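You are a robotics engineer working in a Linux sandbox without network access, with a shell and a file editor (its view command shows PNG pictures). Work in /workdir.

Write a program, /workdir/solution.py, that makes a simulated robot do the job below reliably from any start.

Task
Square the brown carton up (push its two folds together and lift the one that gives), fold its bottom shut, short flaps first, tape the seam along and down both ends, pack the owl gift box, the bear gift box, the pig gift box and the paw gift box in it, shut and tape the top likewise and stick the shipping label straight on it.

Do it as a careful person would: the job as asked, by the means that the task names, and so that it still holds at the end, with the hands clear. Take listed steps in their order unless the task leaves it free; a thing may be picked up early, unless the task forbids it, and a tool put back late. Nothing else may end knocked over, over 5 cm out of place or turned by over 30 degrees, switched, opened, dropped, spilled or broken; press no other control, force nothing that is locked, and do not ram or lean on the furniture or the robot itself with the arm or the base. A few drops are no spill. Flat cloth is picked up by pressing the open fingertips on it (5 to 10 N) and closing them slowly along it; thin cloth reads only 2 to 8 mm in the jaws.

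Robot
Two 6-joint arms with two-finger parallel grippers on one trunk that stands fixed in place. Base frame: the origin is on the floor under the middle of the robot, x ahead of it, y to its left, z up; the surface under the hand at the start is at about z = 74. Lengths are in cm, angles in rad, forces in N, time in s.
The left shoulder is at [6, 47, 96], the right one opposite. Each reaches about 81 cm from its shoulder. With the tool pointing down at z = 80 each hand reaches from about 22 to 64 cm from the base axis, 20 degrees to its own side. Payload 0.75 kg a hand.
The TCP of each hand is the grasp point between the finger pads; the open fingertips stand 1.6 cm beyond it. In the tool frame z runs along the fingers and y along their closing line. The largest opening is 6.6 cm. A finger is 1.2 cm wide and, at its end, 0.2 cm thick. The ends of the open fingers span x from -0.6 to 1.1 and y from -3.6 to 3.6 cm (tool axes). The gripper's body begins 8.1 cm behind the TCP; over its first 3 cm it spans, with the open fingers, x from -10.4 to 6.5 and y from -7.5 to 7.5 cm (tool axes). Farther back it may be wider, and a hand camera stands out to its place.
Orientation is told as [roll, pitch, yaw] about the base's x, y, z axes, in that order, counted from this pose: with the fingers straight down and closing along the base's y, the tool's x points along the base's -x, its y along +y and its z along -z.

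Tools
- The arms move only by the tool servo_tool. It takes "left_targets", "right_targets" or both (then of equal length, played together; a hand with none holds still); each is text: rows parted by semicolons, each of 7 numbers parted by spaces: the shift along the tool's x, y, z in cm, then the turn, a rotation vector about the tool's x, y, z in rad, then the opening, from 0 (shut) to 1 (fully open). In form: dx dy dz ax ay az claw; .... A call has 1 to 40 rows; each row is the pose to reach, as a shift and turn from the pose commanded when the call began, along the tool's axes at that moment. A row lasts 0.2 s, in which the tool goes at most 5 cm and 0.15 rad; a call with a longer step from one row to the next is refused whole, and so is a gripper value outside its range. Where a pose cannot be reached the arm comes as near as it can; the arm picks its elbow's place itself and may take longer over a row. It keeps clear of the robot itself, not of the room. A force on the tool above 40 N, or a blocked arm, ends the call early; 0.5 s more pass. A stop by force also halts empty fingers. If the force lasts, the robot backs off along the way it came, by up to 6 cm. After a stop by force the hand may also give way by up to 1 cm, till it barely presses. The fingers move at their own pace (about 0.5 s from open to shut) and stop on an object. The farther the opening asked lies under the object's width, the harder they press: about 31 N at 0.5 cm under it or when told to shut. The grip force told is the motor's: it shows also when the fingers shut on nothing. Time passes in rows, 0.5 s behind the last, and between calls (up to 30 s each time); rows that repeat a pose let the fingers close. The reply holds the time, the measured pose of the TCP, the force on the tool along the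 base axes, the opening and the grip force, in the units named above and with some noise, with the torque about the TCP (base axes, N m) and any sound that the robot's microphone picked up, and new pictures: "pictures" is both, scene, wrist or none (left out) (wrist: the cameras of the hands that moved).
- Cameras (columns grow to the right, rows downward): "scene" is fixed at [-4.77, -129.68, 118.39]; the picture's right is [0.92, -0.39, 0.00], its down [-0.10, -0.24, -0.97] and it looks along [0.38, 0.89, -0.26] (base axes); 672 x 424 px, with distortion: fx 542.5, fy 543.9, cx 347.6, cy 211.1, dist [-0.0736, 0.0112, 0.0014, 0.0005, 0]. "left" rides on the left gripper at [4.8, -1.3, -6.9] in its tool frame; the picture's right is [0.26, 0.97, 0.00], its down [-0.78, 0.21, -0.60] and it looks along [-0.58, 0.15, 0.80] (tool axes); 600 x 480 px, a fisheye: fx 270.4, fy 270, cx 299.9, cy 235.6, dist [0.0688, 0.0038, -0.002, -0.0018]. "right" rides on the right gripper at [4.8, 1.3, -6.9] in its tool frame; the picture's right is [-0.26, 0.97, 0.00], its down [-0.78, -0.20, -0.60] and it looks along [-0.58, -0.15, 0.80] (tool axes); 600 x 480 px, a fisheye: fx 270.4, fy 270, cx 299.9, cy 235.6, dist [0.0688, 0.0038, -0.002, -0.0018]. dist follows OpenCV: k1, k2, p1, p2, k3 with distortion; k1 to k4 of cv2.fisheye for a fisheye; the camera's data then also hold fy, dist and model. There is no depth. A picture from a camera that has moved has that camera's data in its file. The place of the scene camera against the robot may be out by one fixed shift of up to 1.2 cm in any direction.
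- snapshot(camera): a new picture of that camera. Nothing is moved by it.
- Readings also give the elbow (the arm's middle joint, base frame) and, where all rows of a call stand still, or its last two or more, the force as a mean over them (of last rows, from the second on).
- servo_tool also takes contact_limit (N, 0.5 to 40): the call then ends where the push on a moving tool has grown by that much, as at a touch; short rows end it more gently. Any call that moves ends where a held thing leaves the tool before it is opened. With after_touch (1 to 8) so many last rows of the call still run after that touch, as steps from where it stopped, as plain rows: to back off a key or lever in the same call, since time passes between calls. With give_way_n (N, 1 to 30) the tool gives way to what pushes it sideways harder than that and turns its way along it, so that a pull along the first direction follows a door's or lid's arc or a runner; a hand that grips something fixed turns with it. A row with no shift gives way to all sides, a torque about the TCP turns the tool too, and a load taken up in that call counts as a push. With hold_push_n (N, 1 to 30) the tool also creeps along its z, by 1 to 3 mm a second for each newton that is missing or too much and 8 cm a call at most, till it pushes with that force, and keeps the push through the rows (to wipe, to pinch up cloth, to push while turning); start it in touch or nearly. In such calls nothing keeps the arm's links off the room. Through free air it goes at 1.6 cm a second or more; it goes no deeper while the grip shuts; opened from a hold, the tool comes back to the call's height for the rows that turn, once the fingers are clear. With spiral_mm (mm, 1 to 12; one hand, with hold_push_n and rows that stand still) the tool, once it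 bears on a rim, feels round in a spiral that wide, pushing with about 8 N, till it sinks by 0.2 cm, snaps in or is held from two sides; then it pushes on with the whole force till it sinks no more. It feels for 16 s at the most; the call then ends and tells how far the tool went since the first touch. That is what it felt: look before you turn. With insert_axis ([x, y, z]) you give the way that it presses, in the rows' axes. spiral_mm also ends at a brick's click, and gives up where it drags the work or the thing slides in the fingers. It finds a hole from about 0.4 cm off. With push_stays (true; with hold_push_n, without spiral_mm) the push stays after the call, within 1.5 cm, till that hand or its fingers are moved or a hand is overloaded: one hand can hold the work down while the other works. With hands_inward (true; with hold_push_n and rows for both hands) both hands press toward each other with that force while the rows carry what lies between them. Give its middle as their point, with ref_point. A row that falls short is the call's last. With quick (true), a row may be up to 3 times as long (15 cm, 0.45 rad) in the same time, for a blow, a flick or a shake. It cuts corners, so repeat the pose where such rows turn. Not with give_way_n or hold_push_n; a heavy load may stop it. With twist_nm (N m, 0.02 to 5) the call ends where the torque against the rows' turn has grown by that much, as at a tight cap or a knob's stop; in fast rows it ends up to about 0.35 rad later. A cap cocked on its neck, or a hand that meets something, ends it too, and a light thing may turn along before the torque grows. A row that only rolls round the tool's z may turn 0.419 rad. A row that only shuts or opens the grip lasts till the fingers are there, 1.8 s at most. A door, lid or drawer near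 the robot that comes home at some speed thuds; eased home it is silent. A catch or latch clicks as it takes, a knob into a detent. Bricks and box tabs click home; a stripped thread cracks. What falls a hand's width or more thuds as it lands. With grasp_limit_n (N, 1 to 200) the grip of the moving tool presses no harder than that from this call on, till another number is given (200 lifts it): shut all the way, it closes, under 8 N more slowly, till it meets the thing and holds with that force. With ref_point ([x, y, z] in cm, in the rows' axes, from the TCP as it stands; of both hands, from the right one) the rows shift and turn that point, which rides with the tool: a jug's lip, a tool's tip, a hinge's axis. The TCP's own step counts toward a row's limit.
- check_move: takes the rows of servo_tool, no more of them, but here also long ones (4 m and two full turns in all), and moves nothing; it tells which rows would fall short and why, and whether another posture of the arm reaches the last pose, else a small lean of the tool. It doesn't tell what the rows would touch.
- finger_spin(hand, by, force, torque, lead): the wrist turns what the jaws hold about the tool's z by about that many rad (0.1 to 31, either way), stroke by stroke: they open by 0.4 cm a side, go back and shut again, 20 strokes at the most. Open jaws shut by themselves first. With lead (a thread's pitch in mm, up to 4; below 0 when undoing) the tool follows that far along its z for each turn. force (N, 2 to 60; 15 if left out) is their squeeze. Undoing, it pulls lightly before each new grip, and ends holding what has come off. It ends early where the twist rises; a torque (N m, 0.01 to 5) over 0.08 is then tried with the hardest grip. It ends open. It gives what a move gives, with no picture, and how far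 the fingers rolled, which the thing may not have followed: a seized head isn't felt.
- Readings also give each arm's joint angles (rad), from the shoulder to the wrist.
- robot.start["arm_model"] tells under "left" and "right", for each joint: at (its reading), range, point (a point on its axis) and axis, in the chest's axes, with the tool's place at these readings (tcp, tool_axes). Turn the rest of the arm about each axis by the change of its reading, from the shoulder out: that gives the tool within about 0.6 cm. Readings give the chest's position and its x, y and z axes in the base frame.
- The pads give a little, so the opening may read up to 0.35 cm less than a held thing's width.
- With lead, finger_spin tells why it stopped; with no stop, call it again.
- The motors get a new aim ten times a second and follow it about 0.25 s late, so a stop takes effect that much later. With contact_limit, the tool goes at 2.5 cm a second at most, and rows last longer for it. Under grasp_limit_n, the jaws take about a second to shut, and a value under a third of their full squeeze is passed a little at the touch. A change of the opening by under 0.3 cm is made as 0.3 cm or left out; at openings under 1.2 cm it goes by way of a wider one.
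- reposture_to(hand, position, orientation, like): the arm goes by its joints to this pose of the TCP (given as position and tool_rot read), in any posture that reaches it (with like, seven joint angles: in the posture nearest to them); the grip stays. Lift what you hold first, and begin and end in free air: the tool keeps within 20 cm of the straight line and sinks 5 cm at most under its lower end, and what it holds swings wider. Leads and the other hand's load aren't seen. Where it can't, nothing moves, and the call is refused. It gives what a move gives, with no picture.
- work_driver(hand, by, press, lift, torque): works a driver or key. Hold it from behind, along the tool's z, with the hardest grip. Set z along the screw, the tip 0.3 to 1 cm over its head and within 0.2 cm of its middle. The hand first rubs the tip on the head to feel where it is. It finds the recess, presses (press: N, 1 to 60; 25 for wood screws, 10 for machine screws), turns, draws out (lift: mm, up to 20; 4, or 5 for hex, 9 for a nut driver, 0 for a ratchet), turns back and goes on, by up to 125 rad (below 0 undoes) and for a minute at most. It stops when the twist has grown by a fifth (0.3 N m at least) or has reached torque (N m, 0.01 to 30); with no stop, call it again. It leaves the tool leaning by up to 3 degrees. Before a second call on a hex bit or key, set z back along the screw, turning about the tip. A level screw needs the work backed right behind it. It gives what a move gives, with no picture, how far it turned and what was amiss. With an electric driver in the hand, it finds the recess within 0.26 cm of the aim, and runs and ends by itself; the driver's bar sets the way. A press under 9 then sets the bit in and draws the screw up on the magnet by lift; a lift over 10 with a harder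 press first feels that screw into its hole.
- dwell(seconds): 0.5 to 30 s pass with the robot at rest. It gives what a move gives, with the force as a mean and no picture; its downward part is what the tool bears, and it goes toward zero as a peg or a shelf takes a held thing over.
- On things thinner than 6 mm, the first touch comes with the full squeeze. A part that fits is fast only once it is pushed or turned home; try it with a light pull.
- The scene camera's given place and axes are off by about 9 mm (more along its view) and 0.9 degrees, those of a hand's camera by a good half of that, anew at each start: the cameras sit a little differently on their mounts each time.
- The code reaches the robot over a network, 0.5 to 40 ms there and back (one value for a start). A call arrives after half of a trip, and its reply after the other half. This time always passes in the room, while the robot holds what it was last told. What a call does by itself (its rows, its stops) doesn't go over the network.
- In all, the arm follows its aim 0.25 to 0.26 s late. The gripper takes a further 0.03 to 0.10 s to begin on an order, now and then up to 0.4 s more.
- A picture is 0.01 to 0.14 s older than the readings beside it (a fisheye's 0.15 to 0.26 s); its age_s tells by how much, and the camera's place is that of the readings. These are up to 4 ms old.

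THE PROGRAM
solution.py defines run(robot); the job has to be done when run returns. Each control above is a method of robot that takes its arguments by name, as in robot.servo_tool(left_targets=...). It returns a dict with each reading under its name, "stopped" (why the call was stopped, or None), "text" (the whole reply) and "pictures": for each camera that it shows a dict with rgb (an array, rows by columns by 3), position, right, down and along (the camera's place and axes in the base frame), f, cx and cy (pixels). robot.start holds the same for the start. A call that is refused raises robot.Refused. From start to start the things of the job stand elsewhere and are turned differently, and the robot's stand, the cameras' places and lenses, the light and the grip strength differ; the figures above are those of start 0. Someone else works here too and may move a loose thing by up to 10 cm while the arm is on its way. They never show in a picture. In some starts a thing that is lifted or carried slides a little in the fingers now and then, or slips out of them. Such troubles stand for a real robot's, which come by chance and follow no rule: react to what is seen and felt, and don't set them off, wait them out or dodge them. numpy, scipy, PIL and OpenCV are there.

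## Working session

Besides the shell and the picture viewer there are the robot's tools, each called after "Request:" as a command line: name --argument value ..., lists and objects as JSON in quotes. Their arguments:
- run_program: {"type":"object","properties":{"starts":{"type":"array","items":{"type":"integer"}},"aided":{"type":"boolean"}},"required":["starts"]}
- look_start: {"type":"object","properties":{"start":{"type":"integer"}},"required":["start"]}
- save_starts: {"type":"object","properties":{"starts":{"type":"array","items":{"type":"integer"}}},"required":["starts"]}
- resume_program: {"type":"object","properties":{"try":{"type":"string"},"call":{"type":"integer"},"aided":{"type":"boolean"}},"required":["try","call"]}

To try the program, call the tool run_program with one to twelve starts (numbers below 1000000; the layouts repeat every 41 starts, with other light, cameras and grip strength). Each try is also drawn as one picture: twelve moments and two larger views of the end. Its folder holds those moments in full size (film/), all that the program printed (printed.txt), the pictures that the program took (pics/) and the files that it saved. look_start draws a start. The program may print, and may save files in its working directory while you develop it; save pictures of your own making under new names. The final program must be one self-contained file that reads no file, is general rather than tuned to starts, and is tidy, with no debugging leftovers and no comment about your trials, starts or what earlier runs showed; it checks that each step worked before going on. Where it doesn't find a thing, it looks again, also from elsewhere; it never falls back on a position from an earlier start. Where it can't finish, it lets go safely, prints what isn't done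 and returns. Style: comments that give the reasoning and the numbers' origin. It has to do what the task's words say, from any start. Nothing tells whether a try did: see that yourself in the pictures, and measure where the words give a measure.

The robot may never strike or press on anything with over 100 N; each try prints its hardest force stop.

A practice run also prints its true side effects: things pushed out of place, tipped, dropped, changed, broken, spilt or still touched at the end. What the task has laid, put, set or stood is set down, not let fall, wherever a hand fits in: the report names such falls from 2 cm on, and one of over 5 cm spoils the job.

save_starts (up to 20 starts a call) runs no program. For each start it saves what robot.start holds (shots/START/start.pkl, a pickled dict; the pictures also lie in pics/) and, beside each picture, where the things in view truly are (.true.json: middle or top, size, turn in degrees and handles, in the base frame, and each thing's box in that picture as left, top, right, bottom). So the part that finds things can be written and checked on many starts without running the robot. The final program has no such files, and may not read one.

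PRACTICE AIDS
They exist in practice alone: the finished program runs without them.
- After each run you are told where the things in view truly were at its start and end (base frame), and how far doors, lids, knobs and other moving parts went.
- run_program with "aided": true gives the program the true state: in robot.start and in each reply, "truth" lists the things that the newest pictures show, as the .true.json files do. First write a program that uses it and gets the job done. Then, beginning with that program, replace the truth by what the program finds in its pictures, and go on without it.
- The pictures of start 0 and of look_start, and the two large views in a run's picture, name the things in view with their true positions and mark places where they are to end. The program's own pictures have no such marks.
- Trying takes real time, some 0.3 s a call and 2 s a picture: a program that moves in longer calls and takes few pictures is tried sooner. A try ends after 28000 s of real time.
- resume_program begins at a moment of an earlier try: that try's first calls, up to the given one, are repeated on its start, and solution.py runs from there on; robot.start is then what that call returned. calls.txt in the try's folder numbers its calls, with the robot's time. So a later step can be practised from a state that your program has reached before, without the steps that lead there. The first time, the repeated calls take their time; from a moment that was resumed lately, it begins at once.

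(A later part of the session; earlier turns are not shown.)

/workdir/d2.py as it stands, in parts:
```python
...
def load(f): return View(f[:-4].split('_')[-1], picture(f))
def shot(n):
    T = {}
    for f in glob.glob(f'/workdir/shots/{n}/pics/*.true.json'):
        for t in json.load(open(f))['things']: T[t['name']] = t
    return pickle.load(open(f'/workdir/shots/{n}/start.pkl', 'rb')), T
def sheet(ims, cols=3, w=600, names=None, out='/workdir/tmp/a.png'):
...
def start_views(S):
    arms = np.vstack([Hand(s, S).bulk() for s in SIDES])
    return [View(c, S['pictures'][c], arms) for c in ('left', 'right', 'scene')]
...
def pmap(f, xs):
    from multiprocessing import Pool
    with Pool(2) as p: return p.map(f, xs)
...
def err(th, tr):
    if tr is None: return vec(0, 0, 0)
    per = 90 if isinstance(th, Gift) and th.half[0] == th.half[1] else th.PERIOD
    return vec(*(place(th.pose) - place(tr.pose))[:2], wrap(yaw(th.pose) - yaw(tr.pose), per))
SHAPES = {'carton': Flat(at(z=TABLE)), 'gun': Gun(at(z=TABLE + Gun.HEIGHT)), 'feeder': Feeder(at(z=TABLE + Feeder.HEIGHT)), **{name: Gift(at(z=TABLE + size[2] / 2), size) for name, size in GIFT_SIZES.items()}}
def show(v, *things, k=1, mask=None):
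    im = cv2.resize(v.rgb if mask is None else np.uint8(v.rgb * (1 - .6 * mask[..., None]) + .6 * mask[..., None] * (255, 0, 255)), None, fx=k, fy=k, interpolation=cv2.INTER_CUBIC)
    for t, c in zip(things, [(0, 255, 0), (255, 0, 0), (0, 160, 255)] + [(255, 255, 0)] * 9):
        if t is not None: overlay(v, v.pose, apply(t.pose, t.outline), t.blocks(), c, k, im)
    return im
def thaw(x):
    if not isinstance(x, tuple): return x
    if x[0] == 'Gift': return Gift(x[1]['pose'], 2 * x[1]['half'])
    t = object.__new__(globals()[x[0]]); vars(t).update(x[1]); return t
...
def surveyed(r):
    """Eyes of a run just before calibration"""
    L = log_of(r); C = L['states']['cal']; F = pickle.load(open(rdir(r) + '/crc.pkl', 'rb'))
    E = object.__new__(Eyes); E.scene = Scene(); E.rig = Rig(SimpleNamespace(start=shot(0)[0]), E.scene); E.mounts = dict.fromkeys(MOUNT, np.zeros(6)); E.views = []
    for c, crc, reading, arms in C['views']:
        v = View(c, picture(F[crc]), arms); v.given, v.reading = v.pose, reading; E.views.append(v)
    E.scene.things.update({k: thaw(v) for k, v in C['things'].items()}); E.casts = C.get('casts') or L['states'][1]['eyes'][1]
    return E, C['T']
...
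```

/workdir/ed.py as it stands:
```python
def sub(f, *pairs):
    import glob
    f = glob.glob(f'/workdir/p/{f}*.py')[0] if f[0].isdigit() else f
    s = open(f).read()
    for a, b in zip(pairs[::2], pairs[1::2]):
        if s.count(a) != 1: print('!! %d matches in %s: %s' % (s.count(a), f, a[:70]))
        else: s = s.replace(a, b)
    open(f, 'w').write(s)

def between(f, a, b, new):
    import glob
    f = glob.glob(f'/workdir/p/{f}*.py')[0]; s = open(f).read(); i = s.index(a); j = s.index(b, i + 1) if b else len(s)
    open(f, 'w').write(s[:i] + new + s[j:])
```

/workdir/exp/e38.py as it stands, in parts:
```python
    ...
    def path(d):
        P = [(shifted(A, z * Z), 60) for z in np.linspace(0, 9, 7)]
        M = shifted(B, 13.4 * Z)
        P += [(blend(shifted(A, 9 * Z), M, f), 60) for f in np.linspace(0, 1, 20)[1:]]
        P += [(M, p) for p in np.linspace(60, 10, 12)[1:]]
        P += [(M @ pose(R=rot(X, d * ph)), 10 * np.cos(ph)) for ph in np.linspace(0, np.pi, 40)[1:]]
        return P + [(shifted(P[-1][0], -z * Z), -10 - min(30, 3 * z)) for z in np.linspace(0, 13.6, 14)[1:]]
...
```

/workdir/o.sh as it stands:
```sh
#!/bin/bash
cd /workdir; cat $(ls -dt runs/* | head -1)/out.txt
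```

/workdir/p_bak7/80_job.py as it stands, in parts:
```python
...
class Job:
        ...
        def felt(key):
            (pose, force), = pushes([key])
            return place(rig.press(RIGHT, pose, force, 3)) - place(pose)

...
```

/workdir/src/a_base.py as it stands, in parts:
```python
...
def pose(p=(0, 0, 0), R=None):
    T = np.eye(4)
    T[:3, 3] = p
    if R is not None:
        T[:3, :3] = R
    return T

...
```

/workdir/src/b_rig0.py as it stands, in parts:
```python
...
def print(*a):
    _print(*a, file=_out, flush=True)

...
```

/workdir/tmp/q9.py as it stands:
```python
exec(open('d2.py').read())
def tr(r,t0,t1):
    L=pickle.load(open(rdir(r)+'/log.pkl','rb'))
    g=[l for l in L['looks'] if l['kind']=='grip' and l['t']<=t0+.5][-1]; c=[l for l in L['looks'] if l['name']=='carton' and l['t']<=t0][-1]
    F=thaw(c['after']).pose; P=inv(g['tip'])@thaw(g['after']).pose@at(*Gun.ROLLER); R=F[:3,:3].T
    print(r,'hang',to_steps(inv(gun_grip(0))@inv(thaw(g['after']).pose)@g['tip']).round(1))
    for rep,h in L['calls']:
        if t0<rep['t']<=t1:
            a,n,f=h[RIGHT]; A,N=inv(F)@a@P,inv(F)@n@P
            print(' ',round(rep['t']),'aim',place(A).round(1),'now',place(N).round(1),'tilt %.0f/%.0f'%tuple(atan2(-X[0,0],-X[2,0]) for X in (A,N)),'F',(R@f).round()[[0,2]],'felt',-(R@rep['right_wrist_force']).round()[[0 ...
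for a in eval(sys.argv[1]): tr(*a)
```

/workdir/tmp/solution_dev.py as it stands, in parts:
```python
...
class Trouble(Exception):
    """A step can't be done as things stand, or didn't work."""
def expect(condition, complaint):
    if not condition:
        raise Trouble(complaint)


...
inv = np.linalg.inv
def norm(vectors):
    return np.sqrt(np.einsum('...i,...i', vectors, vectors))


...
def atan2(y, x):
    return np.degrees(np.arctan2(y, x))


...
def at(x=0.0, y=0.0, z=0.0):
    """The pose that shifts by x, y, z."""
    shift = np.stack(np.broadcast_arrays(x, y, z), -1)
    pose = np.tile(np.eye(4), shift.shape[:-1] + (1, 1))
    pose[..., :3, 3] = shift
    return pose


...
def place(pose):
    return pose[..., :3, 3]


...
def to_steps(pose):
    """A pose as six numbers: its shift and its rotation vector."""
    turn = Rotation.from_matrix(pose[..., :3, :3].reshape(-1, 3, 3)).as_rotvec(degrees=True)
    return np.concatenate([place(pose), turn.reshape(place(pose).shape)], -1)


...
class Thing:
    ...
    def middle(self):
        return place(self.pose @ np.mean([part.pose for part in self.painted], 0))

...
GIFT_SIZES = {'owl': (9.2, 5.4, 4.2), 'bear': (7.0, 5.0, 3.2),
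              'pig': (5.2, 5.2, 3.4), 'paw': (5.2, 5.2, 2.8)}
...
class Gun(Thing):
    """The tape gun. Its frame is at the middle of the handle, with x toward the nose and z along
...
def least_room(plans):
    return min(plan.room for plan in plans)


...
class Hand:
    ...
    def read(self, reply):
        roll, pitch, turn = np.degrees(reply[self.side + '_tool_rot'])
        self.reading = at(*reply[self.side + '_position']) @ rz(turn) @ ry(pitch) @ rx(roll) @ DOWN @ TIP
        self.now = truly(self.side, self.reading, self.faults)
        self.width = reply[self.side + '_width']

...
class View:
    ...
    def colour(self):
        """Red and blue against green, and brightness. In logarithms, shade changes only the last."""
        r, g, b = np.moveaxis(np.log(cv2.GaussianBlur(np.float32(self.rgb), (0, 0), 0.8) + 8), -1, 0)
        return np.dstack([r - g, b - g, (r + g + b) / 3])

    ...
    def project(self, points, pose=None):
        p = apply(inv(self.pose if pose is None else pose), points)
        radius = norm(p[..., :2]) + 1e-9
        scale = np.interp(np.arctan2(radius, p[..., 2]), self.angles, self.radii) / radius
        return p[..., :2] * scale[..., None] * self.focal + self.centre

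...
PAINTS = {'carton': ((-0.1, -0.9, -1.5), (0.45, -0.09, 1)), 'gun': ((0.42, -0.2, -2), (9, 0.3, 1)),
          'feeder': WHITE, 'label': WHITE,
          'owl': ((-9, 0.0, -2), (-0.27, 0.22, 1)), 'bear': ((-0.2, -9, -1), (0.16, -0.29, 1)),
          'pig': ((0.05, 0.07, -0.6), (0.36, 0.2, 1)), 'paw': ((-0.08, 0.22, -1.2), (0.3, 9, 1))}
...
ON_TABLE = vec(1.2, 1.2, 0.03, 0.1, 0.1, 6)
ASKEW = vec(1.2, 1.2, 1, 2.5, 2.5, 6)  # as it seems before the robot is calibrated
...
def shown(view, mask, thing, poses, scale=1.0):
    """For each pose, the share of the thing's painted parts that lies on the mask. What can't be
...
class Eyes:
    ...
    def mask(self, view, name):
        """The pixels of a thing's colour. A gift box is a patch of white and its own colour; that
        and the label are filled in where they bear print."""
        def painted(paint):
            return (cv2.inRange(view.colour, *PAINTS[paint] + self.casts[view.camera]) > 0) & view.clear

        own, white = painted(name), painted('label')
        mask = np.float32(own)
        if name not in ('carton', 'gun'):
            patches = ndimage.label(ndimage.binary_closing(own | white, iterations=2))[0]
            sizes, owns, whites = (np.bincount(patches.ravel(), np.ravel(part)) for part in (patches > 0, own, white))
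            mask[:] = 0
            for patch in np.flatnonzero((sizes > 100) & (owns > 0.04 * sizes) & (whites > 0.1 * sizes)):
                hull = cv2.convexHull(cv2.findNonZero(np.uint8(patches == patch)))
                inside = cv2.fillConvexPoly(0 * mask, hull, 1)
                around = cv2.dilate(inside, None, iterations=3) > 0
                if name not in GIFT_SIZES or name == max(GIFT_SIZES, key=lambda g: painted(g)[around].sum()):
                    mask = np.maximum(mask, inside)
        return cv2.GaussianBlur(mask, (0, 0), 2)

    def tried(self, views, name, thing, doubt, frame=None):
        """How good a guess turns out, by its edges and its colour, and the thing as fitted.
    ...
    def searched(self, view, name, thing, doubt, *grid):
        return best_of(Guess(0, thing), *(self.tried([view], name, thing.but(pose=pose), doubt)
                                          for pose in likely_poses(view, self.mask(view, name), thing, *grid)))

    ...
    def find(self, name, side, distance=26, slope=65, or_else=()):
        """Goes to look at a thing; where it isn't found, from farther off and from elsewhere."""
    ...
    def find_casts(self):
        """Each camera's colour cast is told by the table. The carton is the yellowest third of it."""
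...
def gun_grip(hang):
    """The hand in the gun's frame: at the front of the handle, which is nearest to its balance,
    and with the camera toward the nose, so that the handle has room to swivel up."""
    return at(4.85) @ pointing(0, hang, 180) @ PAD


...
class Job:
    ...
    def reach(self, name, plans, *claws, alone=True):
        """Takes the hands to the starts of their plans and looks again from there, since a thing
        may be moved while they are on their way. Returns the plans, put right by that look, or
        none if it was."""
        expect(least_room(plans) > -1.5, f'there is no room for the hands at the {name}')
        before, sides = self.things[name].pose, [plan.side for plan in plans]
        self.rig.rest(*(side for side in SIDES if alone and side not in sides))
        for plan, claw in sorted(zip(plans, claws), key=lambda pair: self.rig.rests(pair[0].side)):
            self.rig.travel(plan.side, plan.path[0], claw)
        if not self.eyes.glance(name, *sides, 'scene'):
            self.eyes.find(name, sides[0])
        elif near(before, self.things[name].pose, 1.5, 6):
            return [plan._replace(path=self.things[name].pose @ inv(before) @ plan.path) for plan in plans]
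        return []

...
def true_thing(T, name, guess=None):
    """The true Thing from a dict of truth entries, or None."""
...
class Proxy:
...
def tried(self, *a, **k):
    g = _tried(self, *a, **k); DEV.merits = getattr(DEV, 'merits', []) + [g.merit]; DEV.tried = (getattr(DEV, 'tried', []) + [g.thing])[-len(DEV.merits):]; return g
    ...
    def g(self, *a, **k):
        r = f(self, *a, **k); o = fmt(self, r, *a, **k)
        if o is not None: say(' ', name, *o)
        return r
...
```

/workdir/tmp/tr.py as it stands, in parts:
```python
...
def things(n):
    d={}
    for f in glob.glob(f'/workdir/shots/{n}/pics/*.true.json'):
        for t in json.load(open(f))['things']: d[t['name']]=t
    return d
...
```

```bash
cd /workdir && ./o.sh | head -30; cat d2.py | cut -c1-220
```

```text
    0 == 0 find the things
  128 faults [ 0.4  0.1  0.1 -1.9  1.3  3.4  0.1 -0.1 -0. ] [ 0.4 -0.1  0.3 -1.3  1.3 -2.5  0.1  0.1  0. ]
  128 carton [-0.5  0.1  0.1  0.1] gun [-0.3  0.3 -0.   0.4] feeder [-0.4  0.1 -0.  -0.2] owl [-0.4  0.   0.  -0.5] bear [-0.3  0.  -0.  -0. ] pig [  7.1   7.2  -0.  -36.9] paw [-0.4  0.1 -0.  -0.1]
  150 real 151 s, 50 calls, 29 pictures
import pickle, glob, json, sys, os, time
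from PIL import Image
for _f in sorted(glob.glob('/workdir/p/[1-8]*.py')): exec(compile(open(_f).read(), _f, 'exec'))
np.set_printoptions(suppress=True, linewidth=200, precision=2)
def rdir(n=None):
    return sorted(glob.glob('/workdir/runs/*'))[-1] if n is None else glob.glob('/workdir/runs/%03d_start%s' % (n if isinstance(n, tuple) else (int(n), '*')))[0]
def picture(f):
    d = json.load(open(f[:-4] + '.json')); d['rgb'] = np.array(Image.open(f).convert('RGB')); return d
def load(f): return View(f[:-4].split('_')[-1], picture(f))
def shot(n):
    T = {}
    for f in glob.glob(f'/workdir/shots/{n}/pics/*.true.json'):
        for t in json.load(open(f))['things']: T[t['name']] = t
    return pickle.load(open(f'/workdir/shots/{n}/start.pkl', 'rb')), T
def sheet(ims, cols=3, w=600, names=None, out='/workdir/tmp/a.png'):
    o = []
    for k, im in enumerate(ims):
        name = str(names[k]) if names else ''
        if isinstance(im, str):
            name = name or os.path.basename(im)[:-4]
            f = im; im = np.array(Image.open(im).convert('RGB'))
            if f.endswith('left.png') or f.endswith('right.png'): im = im[::-1, ::-1]
        if im.ndim == 2: im = np.dstack([np.uint8(np.clip(im * 255., 0, 255))] * 3)
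        im = cv2.resize(np.ascontiguousarray(im), (w, int(im.shape[0] * w / im.shape[1])), interpolation=cv2.INTER_AREA if w < im.shape[1] else cv2.INTER_CUBIC)
        cv2.putText(im, name, (4, 14), 0, 0.45, (255, 255, 0), 1, cv2.LINE_AA)
        o.append(im)
    rows = [o[i:i + cols] for i in range(0, len(o), cols)]
    hs = [max(i.shape[0] for i in r) for r in rows]
    W = np.zeros((sum(hs), w * min(cols, len(o)), 3), np.uint8); y = 0
    for r, h in zip(rows, hs):
        for k, im in enumerate(r): W[y:y + im.shape[0], k * w:(k + 1) * w] = im
        y += h
    Image.fromarray(W).save(out)
exec(open('/workdir/truth.py').read())
def start_views(S):
    arms = np.vstack([Hand(s, S).bulk() for s in SIDES])
    return [View(c, S['pictures'][c], arms) for c in ('left', 'right', 'scene')]
def start_scene(n):
    f = f'/workdir/tmp/scene{n}.pkl'
    S, T = shot(n); sc = Scene()
    for k in (*GIFT_SIZES, 'feeder', 'flat'): sc.things[k.replace('flat', 'carton')] = true_thing(T, k)
    if os.path.exists(f):
        G, sc.edge, sc.bare = pickle.load(open(f, 'rb')); sc.things['gun'] = Gun(G); return S, sc
    V = start_views(S); v = V[2]
    # register the scene camera by the true boxes' pixels, then find the gun by its red parts
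    red = np.float32((v.colour[..., 0] > .65) & (v.colour[..., 1] > -.35))
    o = options(x=np.arange(20, 62, .7), y=np.arange(-80, -32, .7), a=np.arange(-30, 46, 3))
    P = np.vstack([lattice(np.linspace(-5.7, 6, 9), (-.9, .9), (-1.3, 1.5)), Gun.HUB + place(rz(np.arange(0, 360, 15)) @ at(3.3, 0, 2.8))])
    G = (at(o.x, o.y, 76.9) @ rz(o.a))[:, 0]
    s = np.concatenate([v.sample(cv2.GaussianBlur(red, (0, 0), 1.5), v.project(apply(g, P))).mean(1) for g in np.array_split(G, 8)])
    sc.things['gun'] = Gun(G[s.argmax()])
    map_table(sc, V)
    pickle.dump((G[s.argmax()], sc.edge, sc.bare), open(f, 'wb'))
    return S, sc
def draw(sc, extra=(), dots=None, k=2):
    im = np.dstack([np.where(sc.bare > 0, 255, 170)] * 3).astype(np.uint8)
    im[MAP_X[:, None] < np.polyval(sc.edge, MAP_Y)] = (200, 220, 255)
    im = cv2.resize(im[::-1, ::-1].copy(), None, fx=k / 2, fy=k / 2, interpolation=cv2.INTER_NEAREST)
    px = lambda P: np.int32(np.c_[(MAP_Y[-1] - P[:, 1]), (MAP_X[-1] - P[:, 0])] * k)
    if dots is not None:
        for p in px(dots): cv2.circle(im, tuple(map(int, p)), 0, (255, 120, 255))
    for col, bl in [((0, 0, 0), sc.blocks())] + [(c, t.blocks()) for c, t in zip([(255, 0, 0), (0, 160, 0), (0, 0, 255), (200, 120, 0)], extra)]:
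        for b in bl: cv2.polylines(im, [cv2.convexHull(px(apply(b.pose, lattice(*[(-h, h) for h in b.half]))))], True, col, 1)
    return im
def overlay(v, pose, dashes, blocks=(), col=(0, 255, 0), k=1, im=None):
    im = cv2.resize(v.rgb, None, fx=k, fy=k, interpolation=cv2.INTER_CUBIC) if im is None else im
    d = dashes[~hidden(place(pose), dashes.mean(1), blocks)]
    for a, b in (v.project(d, pose) + .5) * k - .5:
        cv2.line(im, tuple(np.int32(16 * a).tolist()), tuple(np.int32(16 * (a + .5 * (b - a))).tolist()), col, 1, cv2.LINE_AA, 4)
    return im
def pmap(f, xs):
    from multiprocessing import Pool
    with Pool(2) as p: return p.map(f, xs)
def old_log(r):
    """yields (n, reply, truth so far) of an experiment run"""
    T = {}
    for e in pickle.load(open(rdir(r) + '/log.pkl', 'rb')):
        t = e['reply'].get('truth') or []
        now = {x['name']: x for x in (t['things'] if isinstance(t, dict) else t)}
        T = {**T, **now}
        yield e['n'], e['reply'], T
def bare_bulk(reply): return np.vstack([Hand(s, reply).bulk() for s in SIDES])
import zlib
def log_of(r):
    d = rdir(r); L = pickle.load(open(d + '/log.pkl', 'rb'))
    if not os.path.exists(d + '/crc.pkl'):
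        pickle.dump({zlib.crc32(np.array(Image.open(f).convert('RGB')).tobytes()): f for f in glob.glob(d + '/pics/*.png')}, open(d + '/crc.pkl', 'wb'))
    F = pickle.load(open(d + '/crc.pkl', 'rb'))
    for s in L['shots']: s['file'] = F.get(s['crc'])
    return L
def eyes_of(n):
    S, T = shot(n); rig = Rig(SimpleNamespace(start=S), Scene()); E = Eyes(rig); E.views = [E.view(c, S) for c in (LEFT, RIGHT, 'scene')]; E.find_casts(); return E, T
def err(th, tr):
    if tr is None: return vec(0, 0, 0)
    per = 90 if isinstance(th, Gift) and th.half[0] == th.half[1] else th.PERIOD
    return vec(*(place(th.pose) - place(tr.pose))[:2], wrap(yaw(th.pose) - yaw(tr.pose), per))
SHAPES = {'carton': Flat(at(z=TABLE)), 'gun': Gun(at(z=TABLE + Gun.HEIGHT)), 'feeder': Feeder(at(z=TABLE + Feeder.HEIGHT)), **{name: Gift(at(z=TABLE + size[2] / 2), size) for name, size in GIFT_SIZES.items()}}
def show(v, *things, k=1, mask=None):
    im = cv2.resize(v.rgb if mask is None else np.uint8(v.rgb * (1 - .6 * mask[..., None]) + .6 * mask[..., None] * (255, 0, 255)), None, fx=k, fy=k, interpolation=cv2.INTER_CUBIC)
    for t, c in zip(things, [(0, 255, 0), (255, 0, 0), (0, 160, 255)] + [(255, 255, 0)] * 9):
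        if t is not None: overlay(v, v.pose, apply(t.pose, t.outline), t.blocks(), c, k, im)
    return im
def thaw(x):
    if not isinstance(x, tuple): return x
    if x[0] == 'Gift': return Gift(x[1]['pose'], 2 * x[1]['half'])
    t = object.__new__(globals()[x[0]]); vars(t).update(x[1]); return t
def job_at(r, k):
    L = log_of(r); S = L['states'][k]; n = int(rdir(r).split('start')[-1]) % 41
    job = Job(SimpleNamespace(Refused=KeyError, start=shot(min(n, 39))[0])); job.things.update({k: thaw(v) for k, v in S['things'].items()}); job.scene.edge, job.scene.bare = S['map']; job.eyes.mounts, job.eyes.casts = S
    for k, v in S['job'].items(): setattr(job, k, thaw(v))
    for s, h in job.rig.hands.items(): vars(h).update(S['hands'][s])
    return job, L
def surveyed(r):
    """Eyes of a run just before calibration"""
    L = log_of(r); C = L['states']['cal']; F = pickle.load(open(rdir(r) + '/crc.pkl', 'rb'))
    E = object.__new__(Eyes); E.scene = Scene(); E.rig = Rig(SimpleNamespace(start=shot(0)[0]), E.scene); E.mounts = dict.fromkeys(MOUNT, np.zeros(6)); E.views = []
    for c, crc, reading, arms in C['views']:
        v = View(c, picture(F[crc]), arms); v.given, v.reading = v.pose, reading; E.views.append(v)
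    E.scene.things.update({k: thaw(v) for k, v in C['things'].items()}); E.casts = C.get('casts') or L['states'][1]['eyes'][1]
    return E, C['T']
def look_at(r, k, L=None):
    """(eyes, views, before, after, true, look) of a logged look"""
    L = L or log_of(r); F = pickle.load(open(rdir(r) + '/crc.pkl', 'rb')); l = L['looks'][k]; V = []
    for c, crc, pose in l['views']: v = View(c, picture(F[crc]), l['arms']); v.pose = pose; V.append(v)
    E = object.__new__(Eyes); E.scene = SimpleNamespace(blocks=lambda *a: [Block(*b) for b in l['others']], things={l['name']: thaw(l['before'])}); E.casts = l['casts']
    E.rig = SimpleNamespace(random=np.random.default_rng(0), wait=lambda s: 0, hands={s: SimpleNamespace(now=l.get('tip')) for s in SIDES}); E.view = lambda c: [v for v in V if v.camera == c][0]
    return E, V, thaw(l['before']), thaw(l['after']), thaw(l['true']), l
def looks_sheet(r, ks, w=450, cols=4):
    ims = []
    for k in ks:
        E, V, b, a, t, l = look_at(r, k); ims += [show(v, a, t)[::-1, ::-1] if v.camera in SIDES else show(v, a, t) for v in V]
    sheet(ims, cols, w)
def trace(r, t0, t1, side=RIGHT, F=np.eye(4), P=np.eye(4)):
    for rep, h in log_of(r)['calls']:
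        if t0 <= rep['t'] <= t1:
            a, n, f = h[side]; R = F[:3, :3].T
            print(rep['t'], 'aim', place(inv(F) @ a @ P).round(1), 'miss', (R @ place((n - a) @ P)).round(1), '%.0f°' % apart(a, n)[1], 'F', (R @ f).round(), 'felt', -(R @ rep[side + '_wrist_force']).round(), rep.get('he
def film(r, t):
    return min(glob.glob(rdir(r) + '/film/*'), key=lambda f: abs(float(f.split('_')[-1][:-5]) - t))
def legs(r, end='top', t0=0):
    last = None
    for s in log_of(r)['shots']:
        if s['reply']['t'] < t0: continue
        v = tuple(round(s['T'].get(f'brown carton {n} {end} flap', {'now': np.nan})['now'], 1) for n in ('left', 'right', 'front', 'back'))
        if v != last: print(int(s['reply']['t']), v, end='; ')
        last = v
    print()

def freeze(x): return (type(x).__name__, {k: v for k, v in vars(x).items() if k != 'parts'}) if isinstance(x, Thing) else x
def dry_at(n, k):
    S = pickle.load(open(f'/workdir/tmp/dry{n}_{k}.pkl', 'rb')); job = Job(SimpleNamespace(Refused=KeyError, start=shot(n)[0]))
    job.things.update({k: thaw(v) for k, v in S['things'].items()}); job.scene.edge, job.scene.bare = S['map']
    for k, v in S['job'].items(): setattr(job, k, thaw(v))
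    return job
```

```bash
cd /workdir && export OMP_NUM_THREADS=1 OPENBLAS_NUM_THREADS=1 && cat > tmp/q1.py <<'E'
exec(open('d2.py').read())
E,T=surveyed(104); tr=true_thing(T,'pig'); ims=[]; names=[]
print(len(E.views), place(E.scene.things['pig'].pose))
keep=dict(E.scene.things); E.scene.things.clear()
for k,v in enumerate(E.views):
    sh=SHAPES['pig']; g=E.searched(v,'pig',sh,ON_TABLE,range(20,72),range(-85,45),np.arange(0,sh.PERIOD,10)-sh.PERIOD/2)
    h=E.tried([v],'pig',tr,ASKEW)
    print(k,v.camera,'%.2f'%g.merit,err(g.thing,tr),'true %.2f'%h.merit, 'shown %.2f'%shown(v,E.mask(v,'pig'),h.thing,h.thing.pose))
    if g.merit>0.5 and len(ims)<6: ims.append(show(v,g.thing,h.thing,mask=E.mask(v,'pig'))); names.append(k)
sheet(ims,3,480,names)
E
python3 tmp/q1.py
```

```text
26 [48.78 15.68 75.7 ]
0 left 0.69 [13.45 12.19 44.71] true 0.82 shown 0.99
1 right 0.35 [-1.14 -0.73 -4.44] true 0.43 shown 0.47
2 scene 0.95 [ 1.07  4.43 -0.66] true 0.94 shown 0.94
3 left 0.74 [-0.44 -4.03 -1.93] true 0.27 shown 0.37
4 left 0.82 [ 0.31 -3.74 -0.65] true 0.56 shown 0.66
5 right 0.87 [ 0.43  1.55 -1.49] true 0.96 shown 0.99
6 right 0.00 [-41.  -12.7  20. ] true 0.00 shown 0.33
7 right 0.37 [  9.  -57.7  20. ] true 0.00 shown 0.33
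8 right 0.00 [-41.  -12.7  20. ] true 0.19 shown 0.14
9 right 0.00 [-41.  -12.7  20. ] true 0.00 shown 0.33
10 right 0.00 [-41.  -12.7  20. ] true 0.31 shown 0.21
11 right 0.00 [-41.  -12.7  20. ] true 0.00 shown 0.33
12 right 0.84 [ 2.17  4.69 -1.97] true 0.42 shown 0.40
13 right 0.88 [ 1.57  0.29 -2.86] true 0.91 shown 0.99
14 right 0.93 [-0.26  0.51 -2.6 ] true 0.96 shown 1.00
15 right 0.00 [-41.  -12.7  20. ] true 0.00 shown 0.33
16 right 0.00 [-41.  -12.7  20. ] true 0.00 shown 0.33
17 left 0.84 [ 0.55 -0.07 -0.84] true 0.84 shown 1.00
18 left 0.96 [-3.17 -2.17 -2.69] true 0.94 shown 0.98
19 left 0.92 [-1.9  -0.35 -2.13] true 1.06 shown 1.00
20 left 0.93 [-2.46  0.17 -1.76] true 0.99 shown 1.00
21 left 0.97 [-1.53 -1.44 -1.69] true 0.98 shown 0.99
22 left 0.70 [-0.14 -1.88 -3.87] true 0.85 shown 1.00
23 left 1.02 [-0.72  0.31 -2.45] true 1.04 shown 0.93
24 left 0.91 [ 0.19  0.2  -1.58] true 0.95 shown 0.97
25 left 0.76 [-0.72  0.4  -6.15] true 0.77 shown 0.96
```

View /workdir/tmp/a.png

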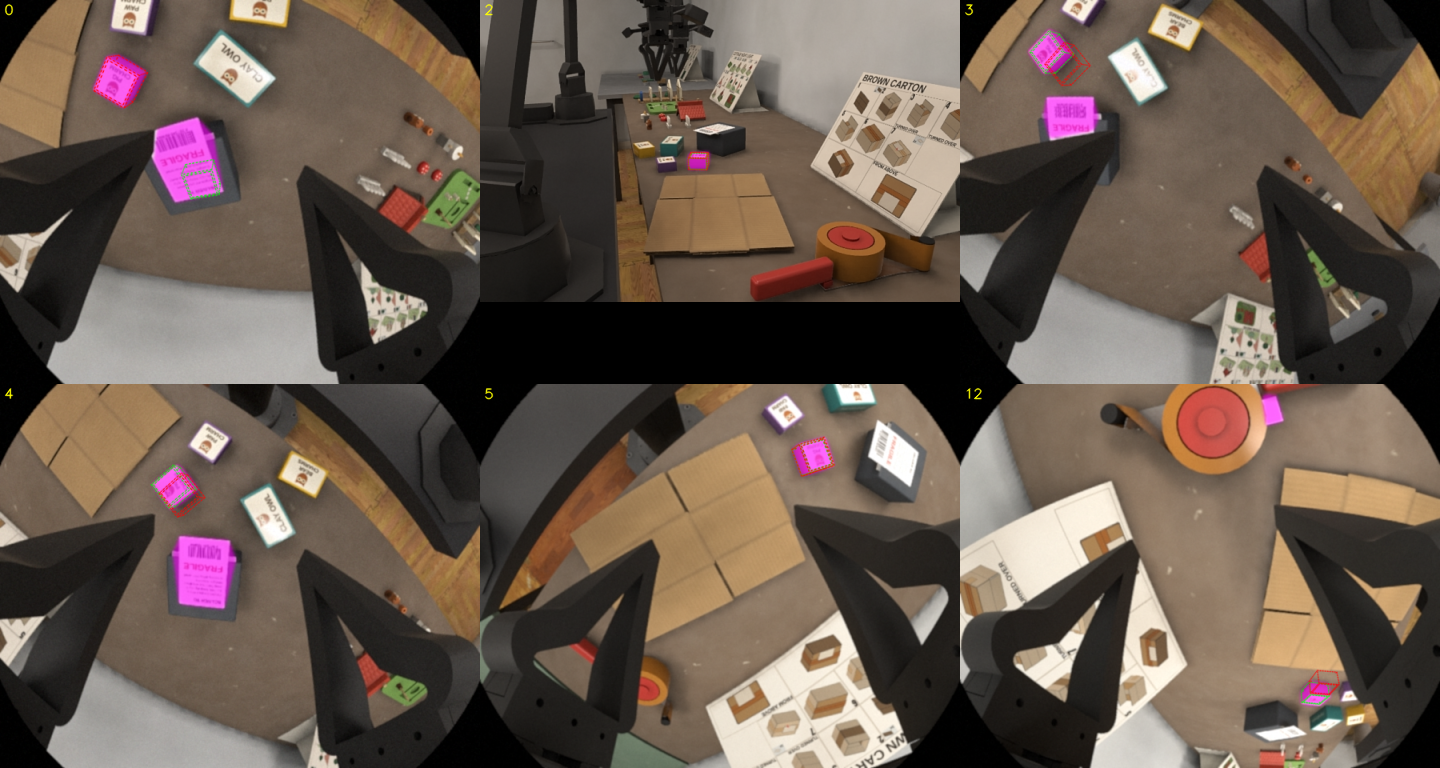

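```bash
cd /workdir && export OMP_NUM_THREADS=1 OPENBLAS_NUM_THREADS=1 && ls shots | wc -l && ls runs/103*/pics | wc -l && cat > tmp/q2.py <<'E'
exec(open('d2.py').read())
def stats(views,casts,T):
    out=[]
    for v in views:
        def painted(p): return (cv2.inRange(v.colour,*PAINTS[p]+casts[v.camera])>0)&v.clear
        white=painted('label'); P={n:v.project(true_thing(T,n).middle[None] if n!='feeder' else place(true_thing(T,n).pose)[None]+3.5*Z)[0] for n in (*GIFT_SIZES,'feeder')}
        for name in GIFT_SIZES:
            own=painted(name); patches=ndimage.label(ndimage.binary_closing(own|white,iterations=2))[0]
            sizes,owns,whites=(np.bincount(patches.ravel(),np.ravel(p)) for p in (patches>0,own,white))
            for p in np.flatnonzero((sizes>100)&(owns>0.04*sizes)&(whites>0.1*sizes)):
                hull=cv2.convexHull(cv2.findNonZero(np.uint8(patches==p))); inside=cv2.fillConvexPoly(np.zeros(own.shape,np.float32),hull,1)
                ar=cv2.dilate(inside,None,iterations=3)>0
                if name!=max(GIFT_SIZES,key=lambda g:painted(g)[ar].sum()): continue
                c=np.argwhere(inside>0).mean(0)[::-1]; who=min(P,key=lambda n:norm(P[n]-c))
                if norm(P[who]-c)>0.9*np.sqrt(sizes[p])+15: who='other'
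                rim=(inside>0)&~(cv2.erode(inside,None,iterations=3)>0)
                out.append((name,who,v.camera,sizes[p],owns[p]/sizes[p],own[rim].mean(),white[rim].mean()))
    return out
def one(n):
    S,T=shot(n); E=object.__new__(Eyes); E.views=start_views(S); E.casts={}; E.find_casts(); return stats(E.views,E.casts,T)
R=sum(pmap(one,range(40)),[]); E,T=surveyed(104); R2=stats(E.views,E.casts,T)
for RR in (R,R2):
  for name in GIFT_SIZES:
    for who in (name,'feeder','other'):
        a=np.array([r[3:] for r in RR if r[0]==name and r[1]==who])
        if len(a): print(name,who,len(a),'share',np.percentile(a[:,1],(0,5,50,95,100)),'rim',np.percentile(a[:,2],(0,5,50,95,100)),'white rim',np.percentile(a[:,3],(0,5,50,95,100)))
E
python3 tmp/q2.py
```

```text
40
6
owl owl 95 share [0.17 0.21 0.48 0.71 0.77] rim [0.08 0.21 0.66 0.87 0.9 ] white rim [0.   0.01 0.18 0.48 0.56]
owl feeder 1 share [0.31 0.31 0.31 0.31 0.31] rim [0.28 0.28 0.28 0.28 0.28] white rim [0.37 0.37 0.37 0.37 0.37]
owl other 12 share [0.04 0.04 0.09 0.32 0.44] rim [0.04 0.05 0.12 0.22 0.22] white rim [0.05 0.12 0.39 0.52 0.54]
bear bear 83 share [0.06 0.11 0.4  0.73 0.8 ] rim [0.12 0.24 0.55 0.72 0.81] white rim [0.   0.   0.18 0.44 0.55]
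bear other 8 share [0.04 0.04 0.06 0.19 0.25] rim [0.03 0.04 0.07 0.1  0.12] white rim [0.37 0.44 0.76 0.79 0.79]
pig pig 99 share [0.06 0.23 0.49 0.73 0.76] rim [0.17 0.26 0.59 0.7  0.79] white rim [0.04 0.07 0.25 0.47 0.64]
pig feeder 23 share [0.04 0.05 0.05 0.07 0.08] rim [0.   0.   0.   0.03 0.03] white rim [0.35 0.48 0.78 0.88 0.89]
pig other 2 share [0.09 0.1  0.17 0.25 0.26] rim [0.08 0.08 0.1  0.11 0.11] white rim [0.34 0.36 0.53 0.71 0.73]
paw paw 103 share [0.15 0.24 0.44 0.71 0.82] rim [0.01 0.39 0.65 0.84 0.89] white rim [0.02 0.05 0.23 0.41 0.67]
paw feeder 1 share [0.11 0.11 0.11 0.11 0.11] rim [0.13 0.13 0.13 0.13 0.13] white rim [0.49 0.49 0.49 0.49 0.49]
owl owl 15 share [0.15 0.18 0.53 0.65 0.65] rim [0.27 0.35 0.62 0.75 0.78] white rim [0.   0.03 0.22 0.37 0.47]
owl feeder 1 share [0.2 0.2 0.2 0.2 0.2] rim [0.21 0.21 0.21 0.21 0.21] white rim [0.14 0.14 0.14 0.14 0.14]
owl other 2 share [0.16 0.16 0.17 0.17 0.17] rim [0.09 0.1  0.11 0.13 0.13] white rim [0.24 0.25 0.34 0.43 0.44]
bear bear 11 share [0.27 0.3  0.59 0.77 0.78] rim [0.25 0.3  0.54 0.79 0.79] white rim [0.   0.   0.14 0.37 0.52]
bear other 2 share [0.04 0.04 0.07 0.1  0.1 ] rim [0.04 0.04 0.06 0.08 0.08] white rim [0.59 0.59 0.65 0.71 0.72]
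pig pig 17 share [0.26 0.27 0.45 0.74 0.87] rim [0.34 0.44 0.66 0.75 0.83] white rim [0.   0.   0.16 0.41 0.5 ]
pig feeder 6 share [0.05 0.05 0.07 0.09 0.09] rim [0.   0.   0.   0.03 0.03] white rim [0.19 0.26 0.56 0.63 0.63]
pig other 2 share [0.06 0.06 0.07 0.09 0.09] rim [0.02 0.03 0.06 0.1  0.1 ] white rim [0.47 0.48 0.55 0.62 0.63]
paw paw 17 share [0.28 0.33 0.52 0.69 0.71] rim [0.44 0.54 0.62 0.84 0.85] white rim [0.01 0.03 0.23 0.31 0.34]
paw other 1 share [0.86 0.86 0.86 0.86 0.86] rim [0.5 0.5 0.5 0.5 0.5] white rim [0.18 0.18 0.18 0.18 0.18]
```

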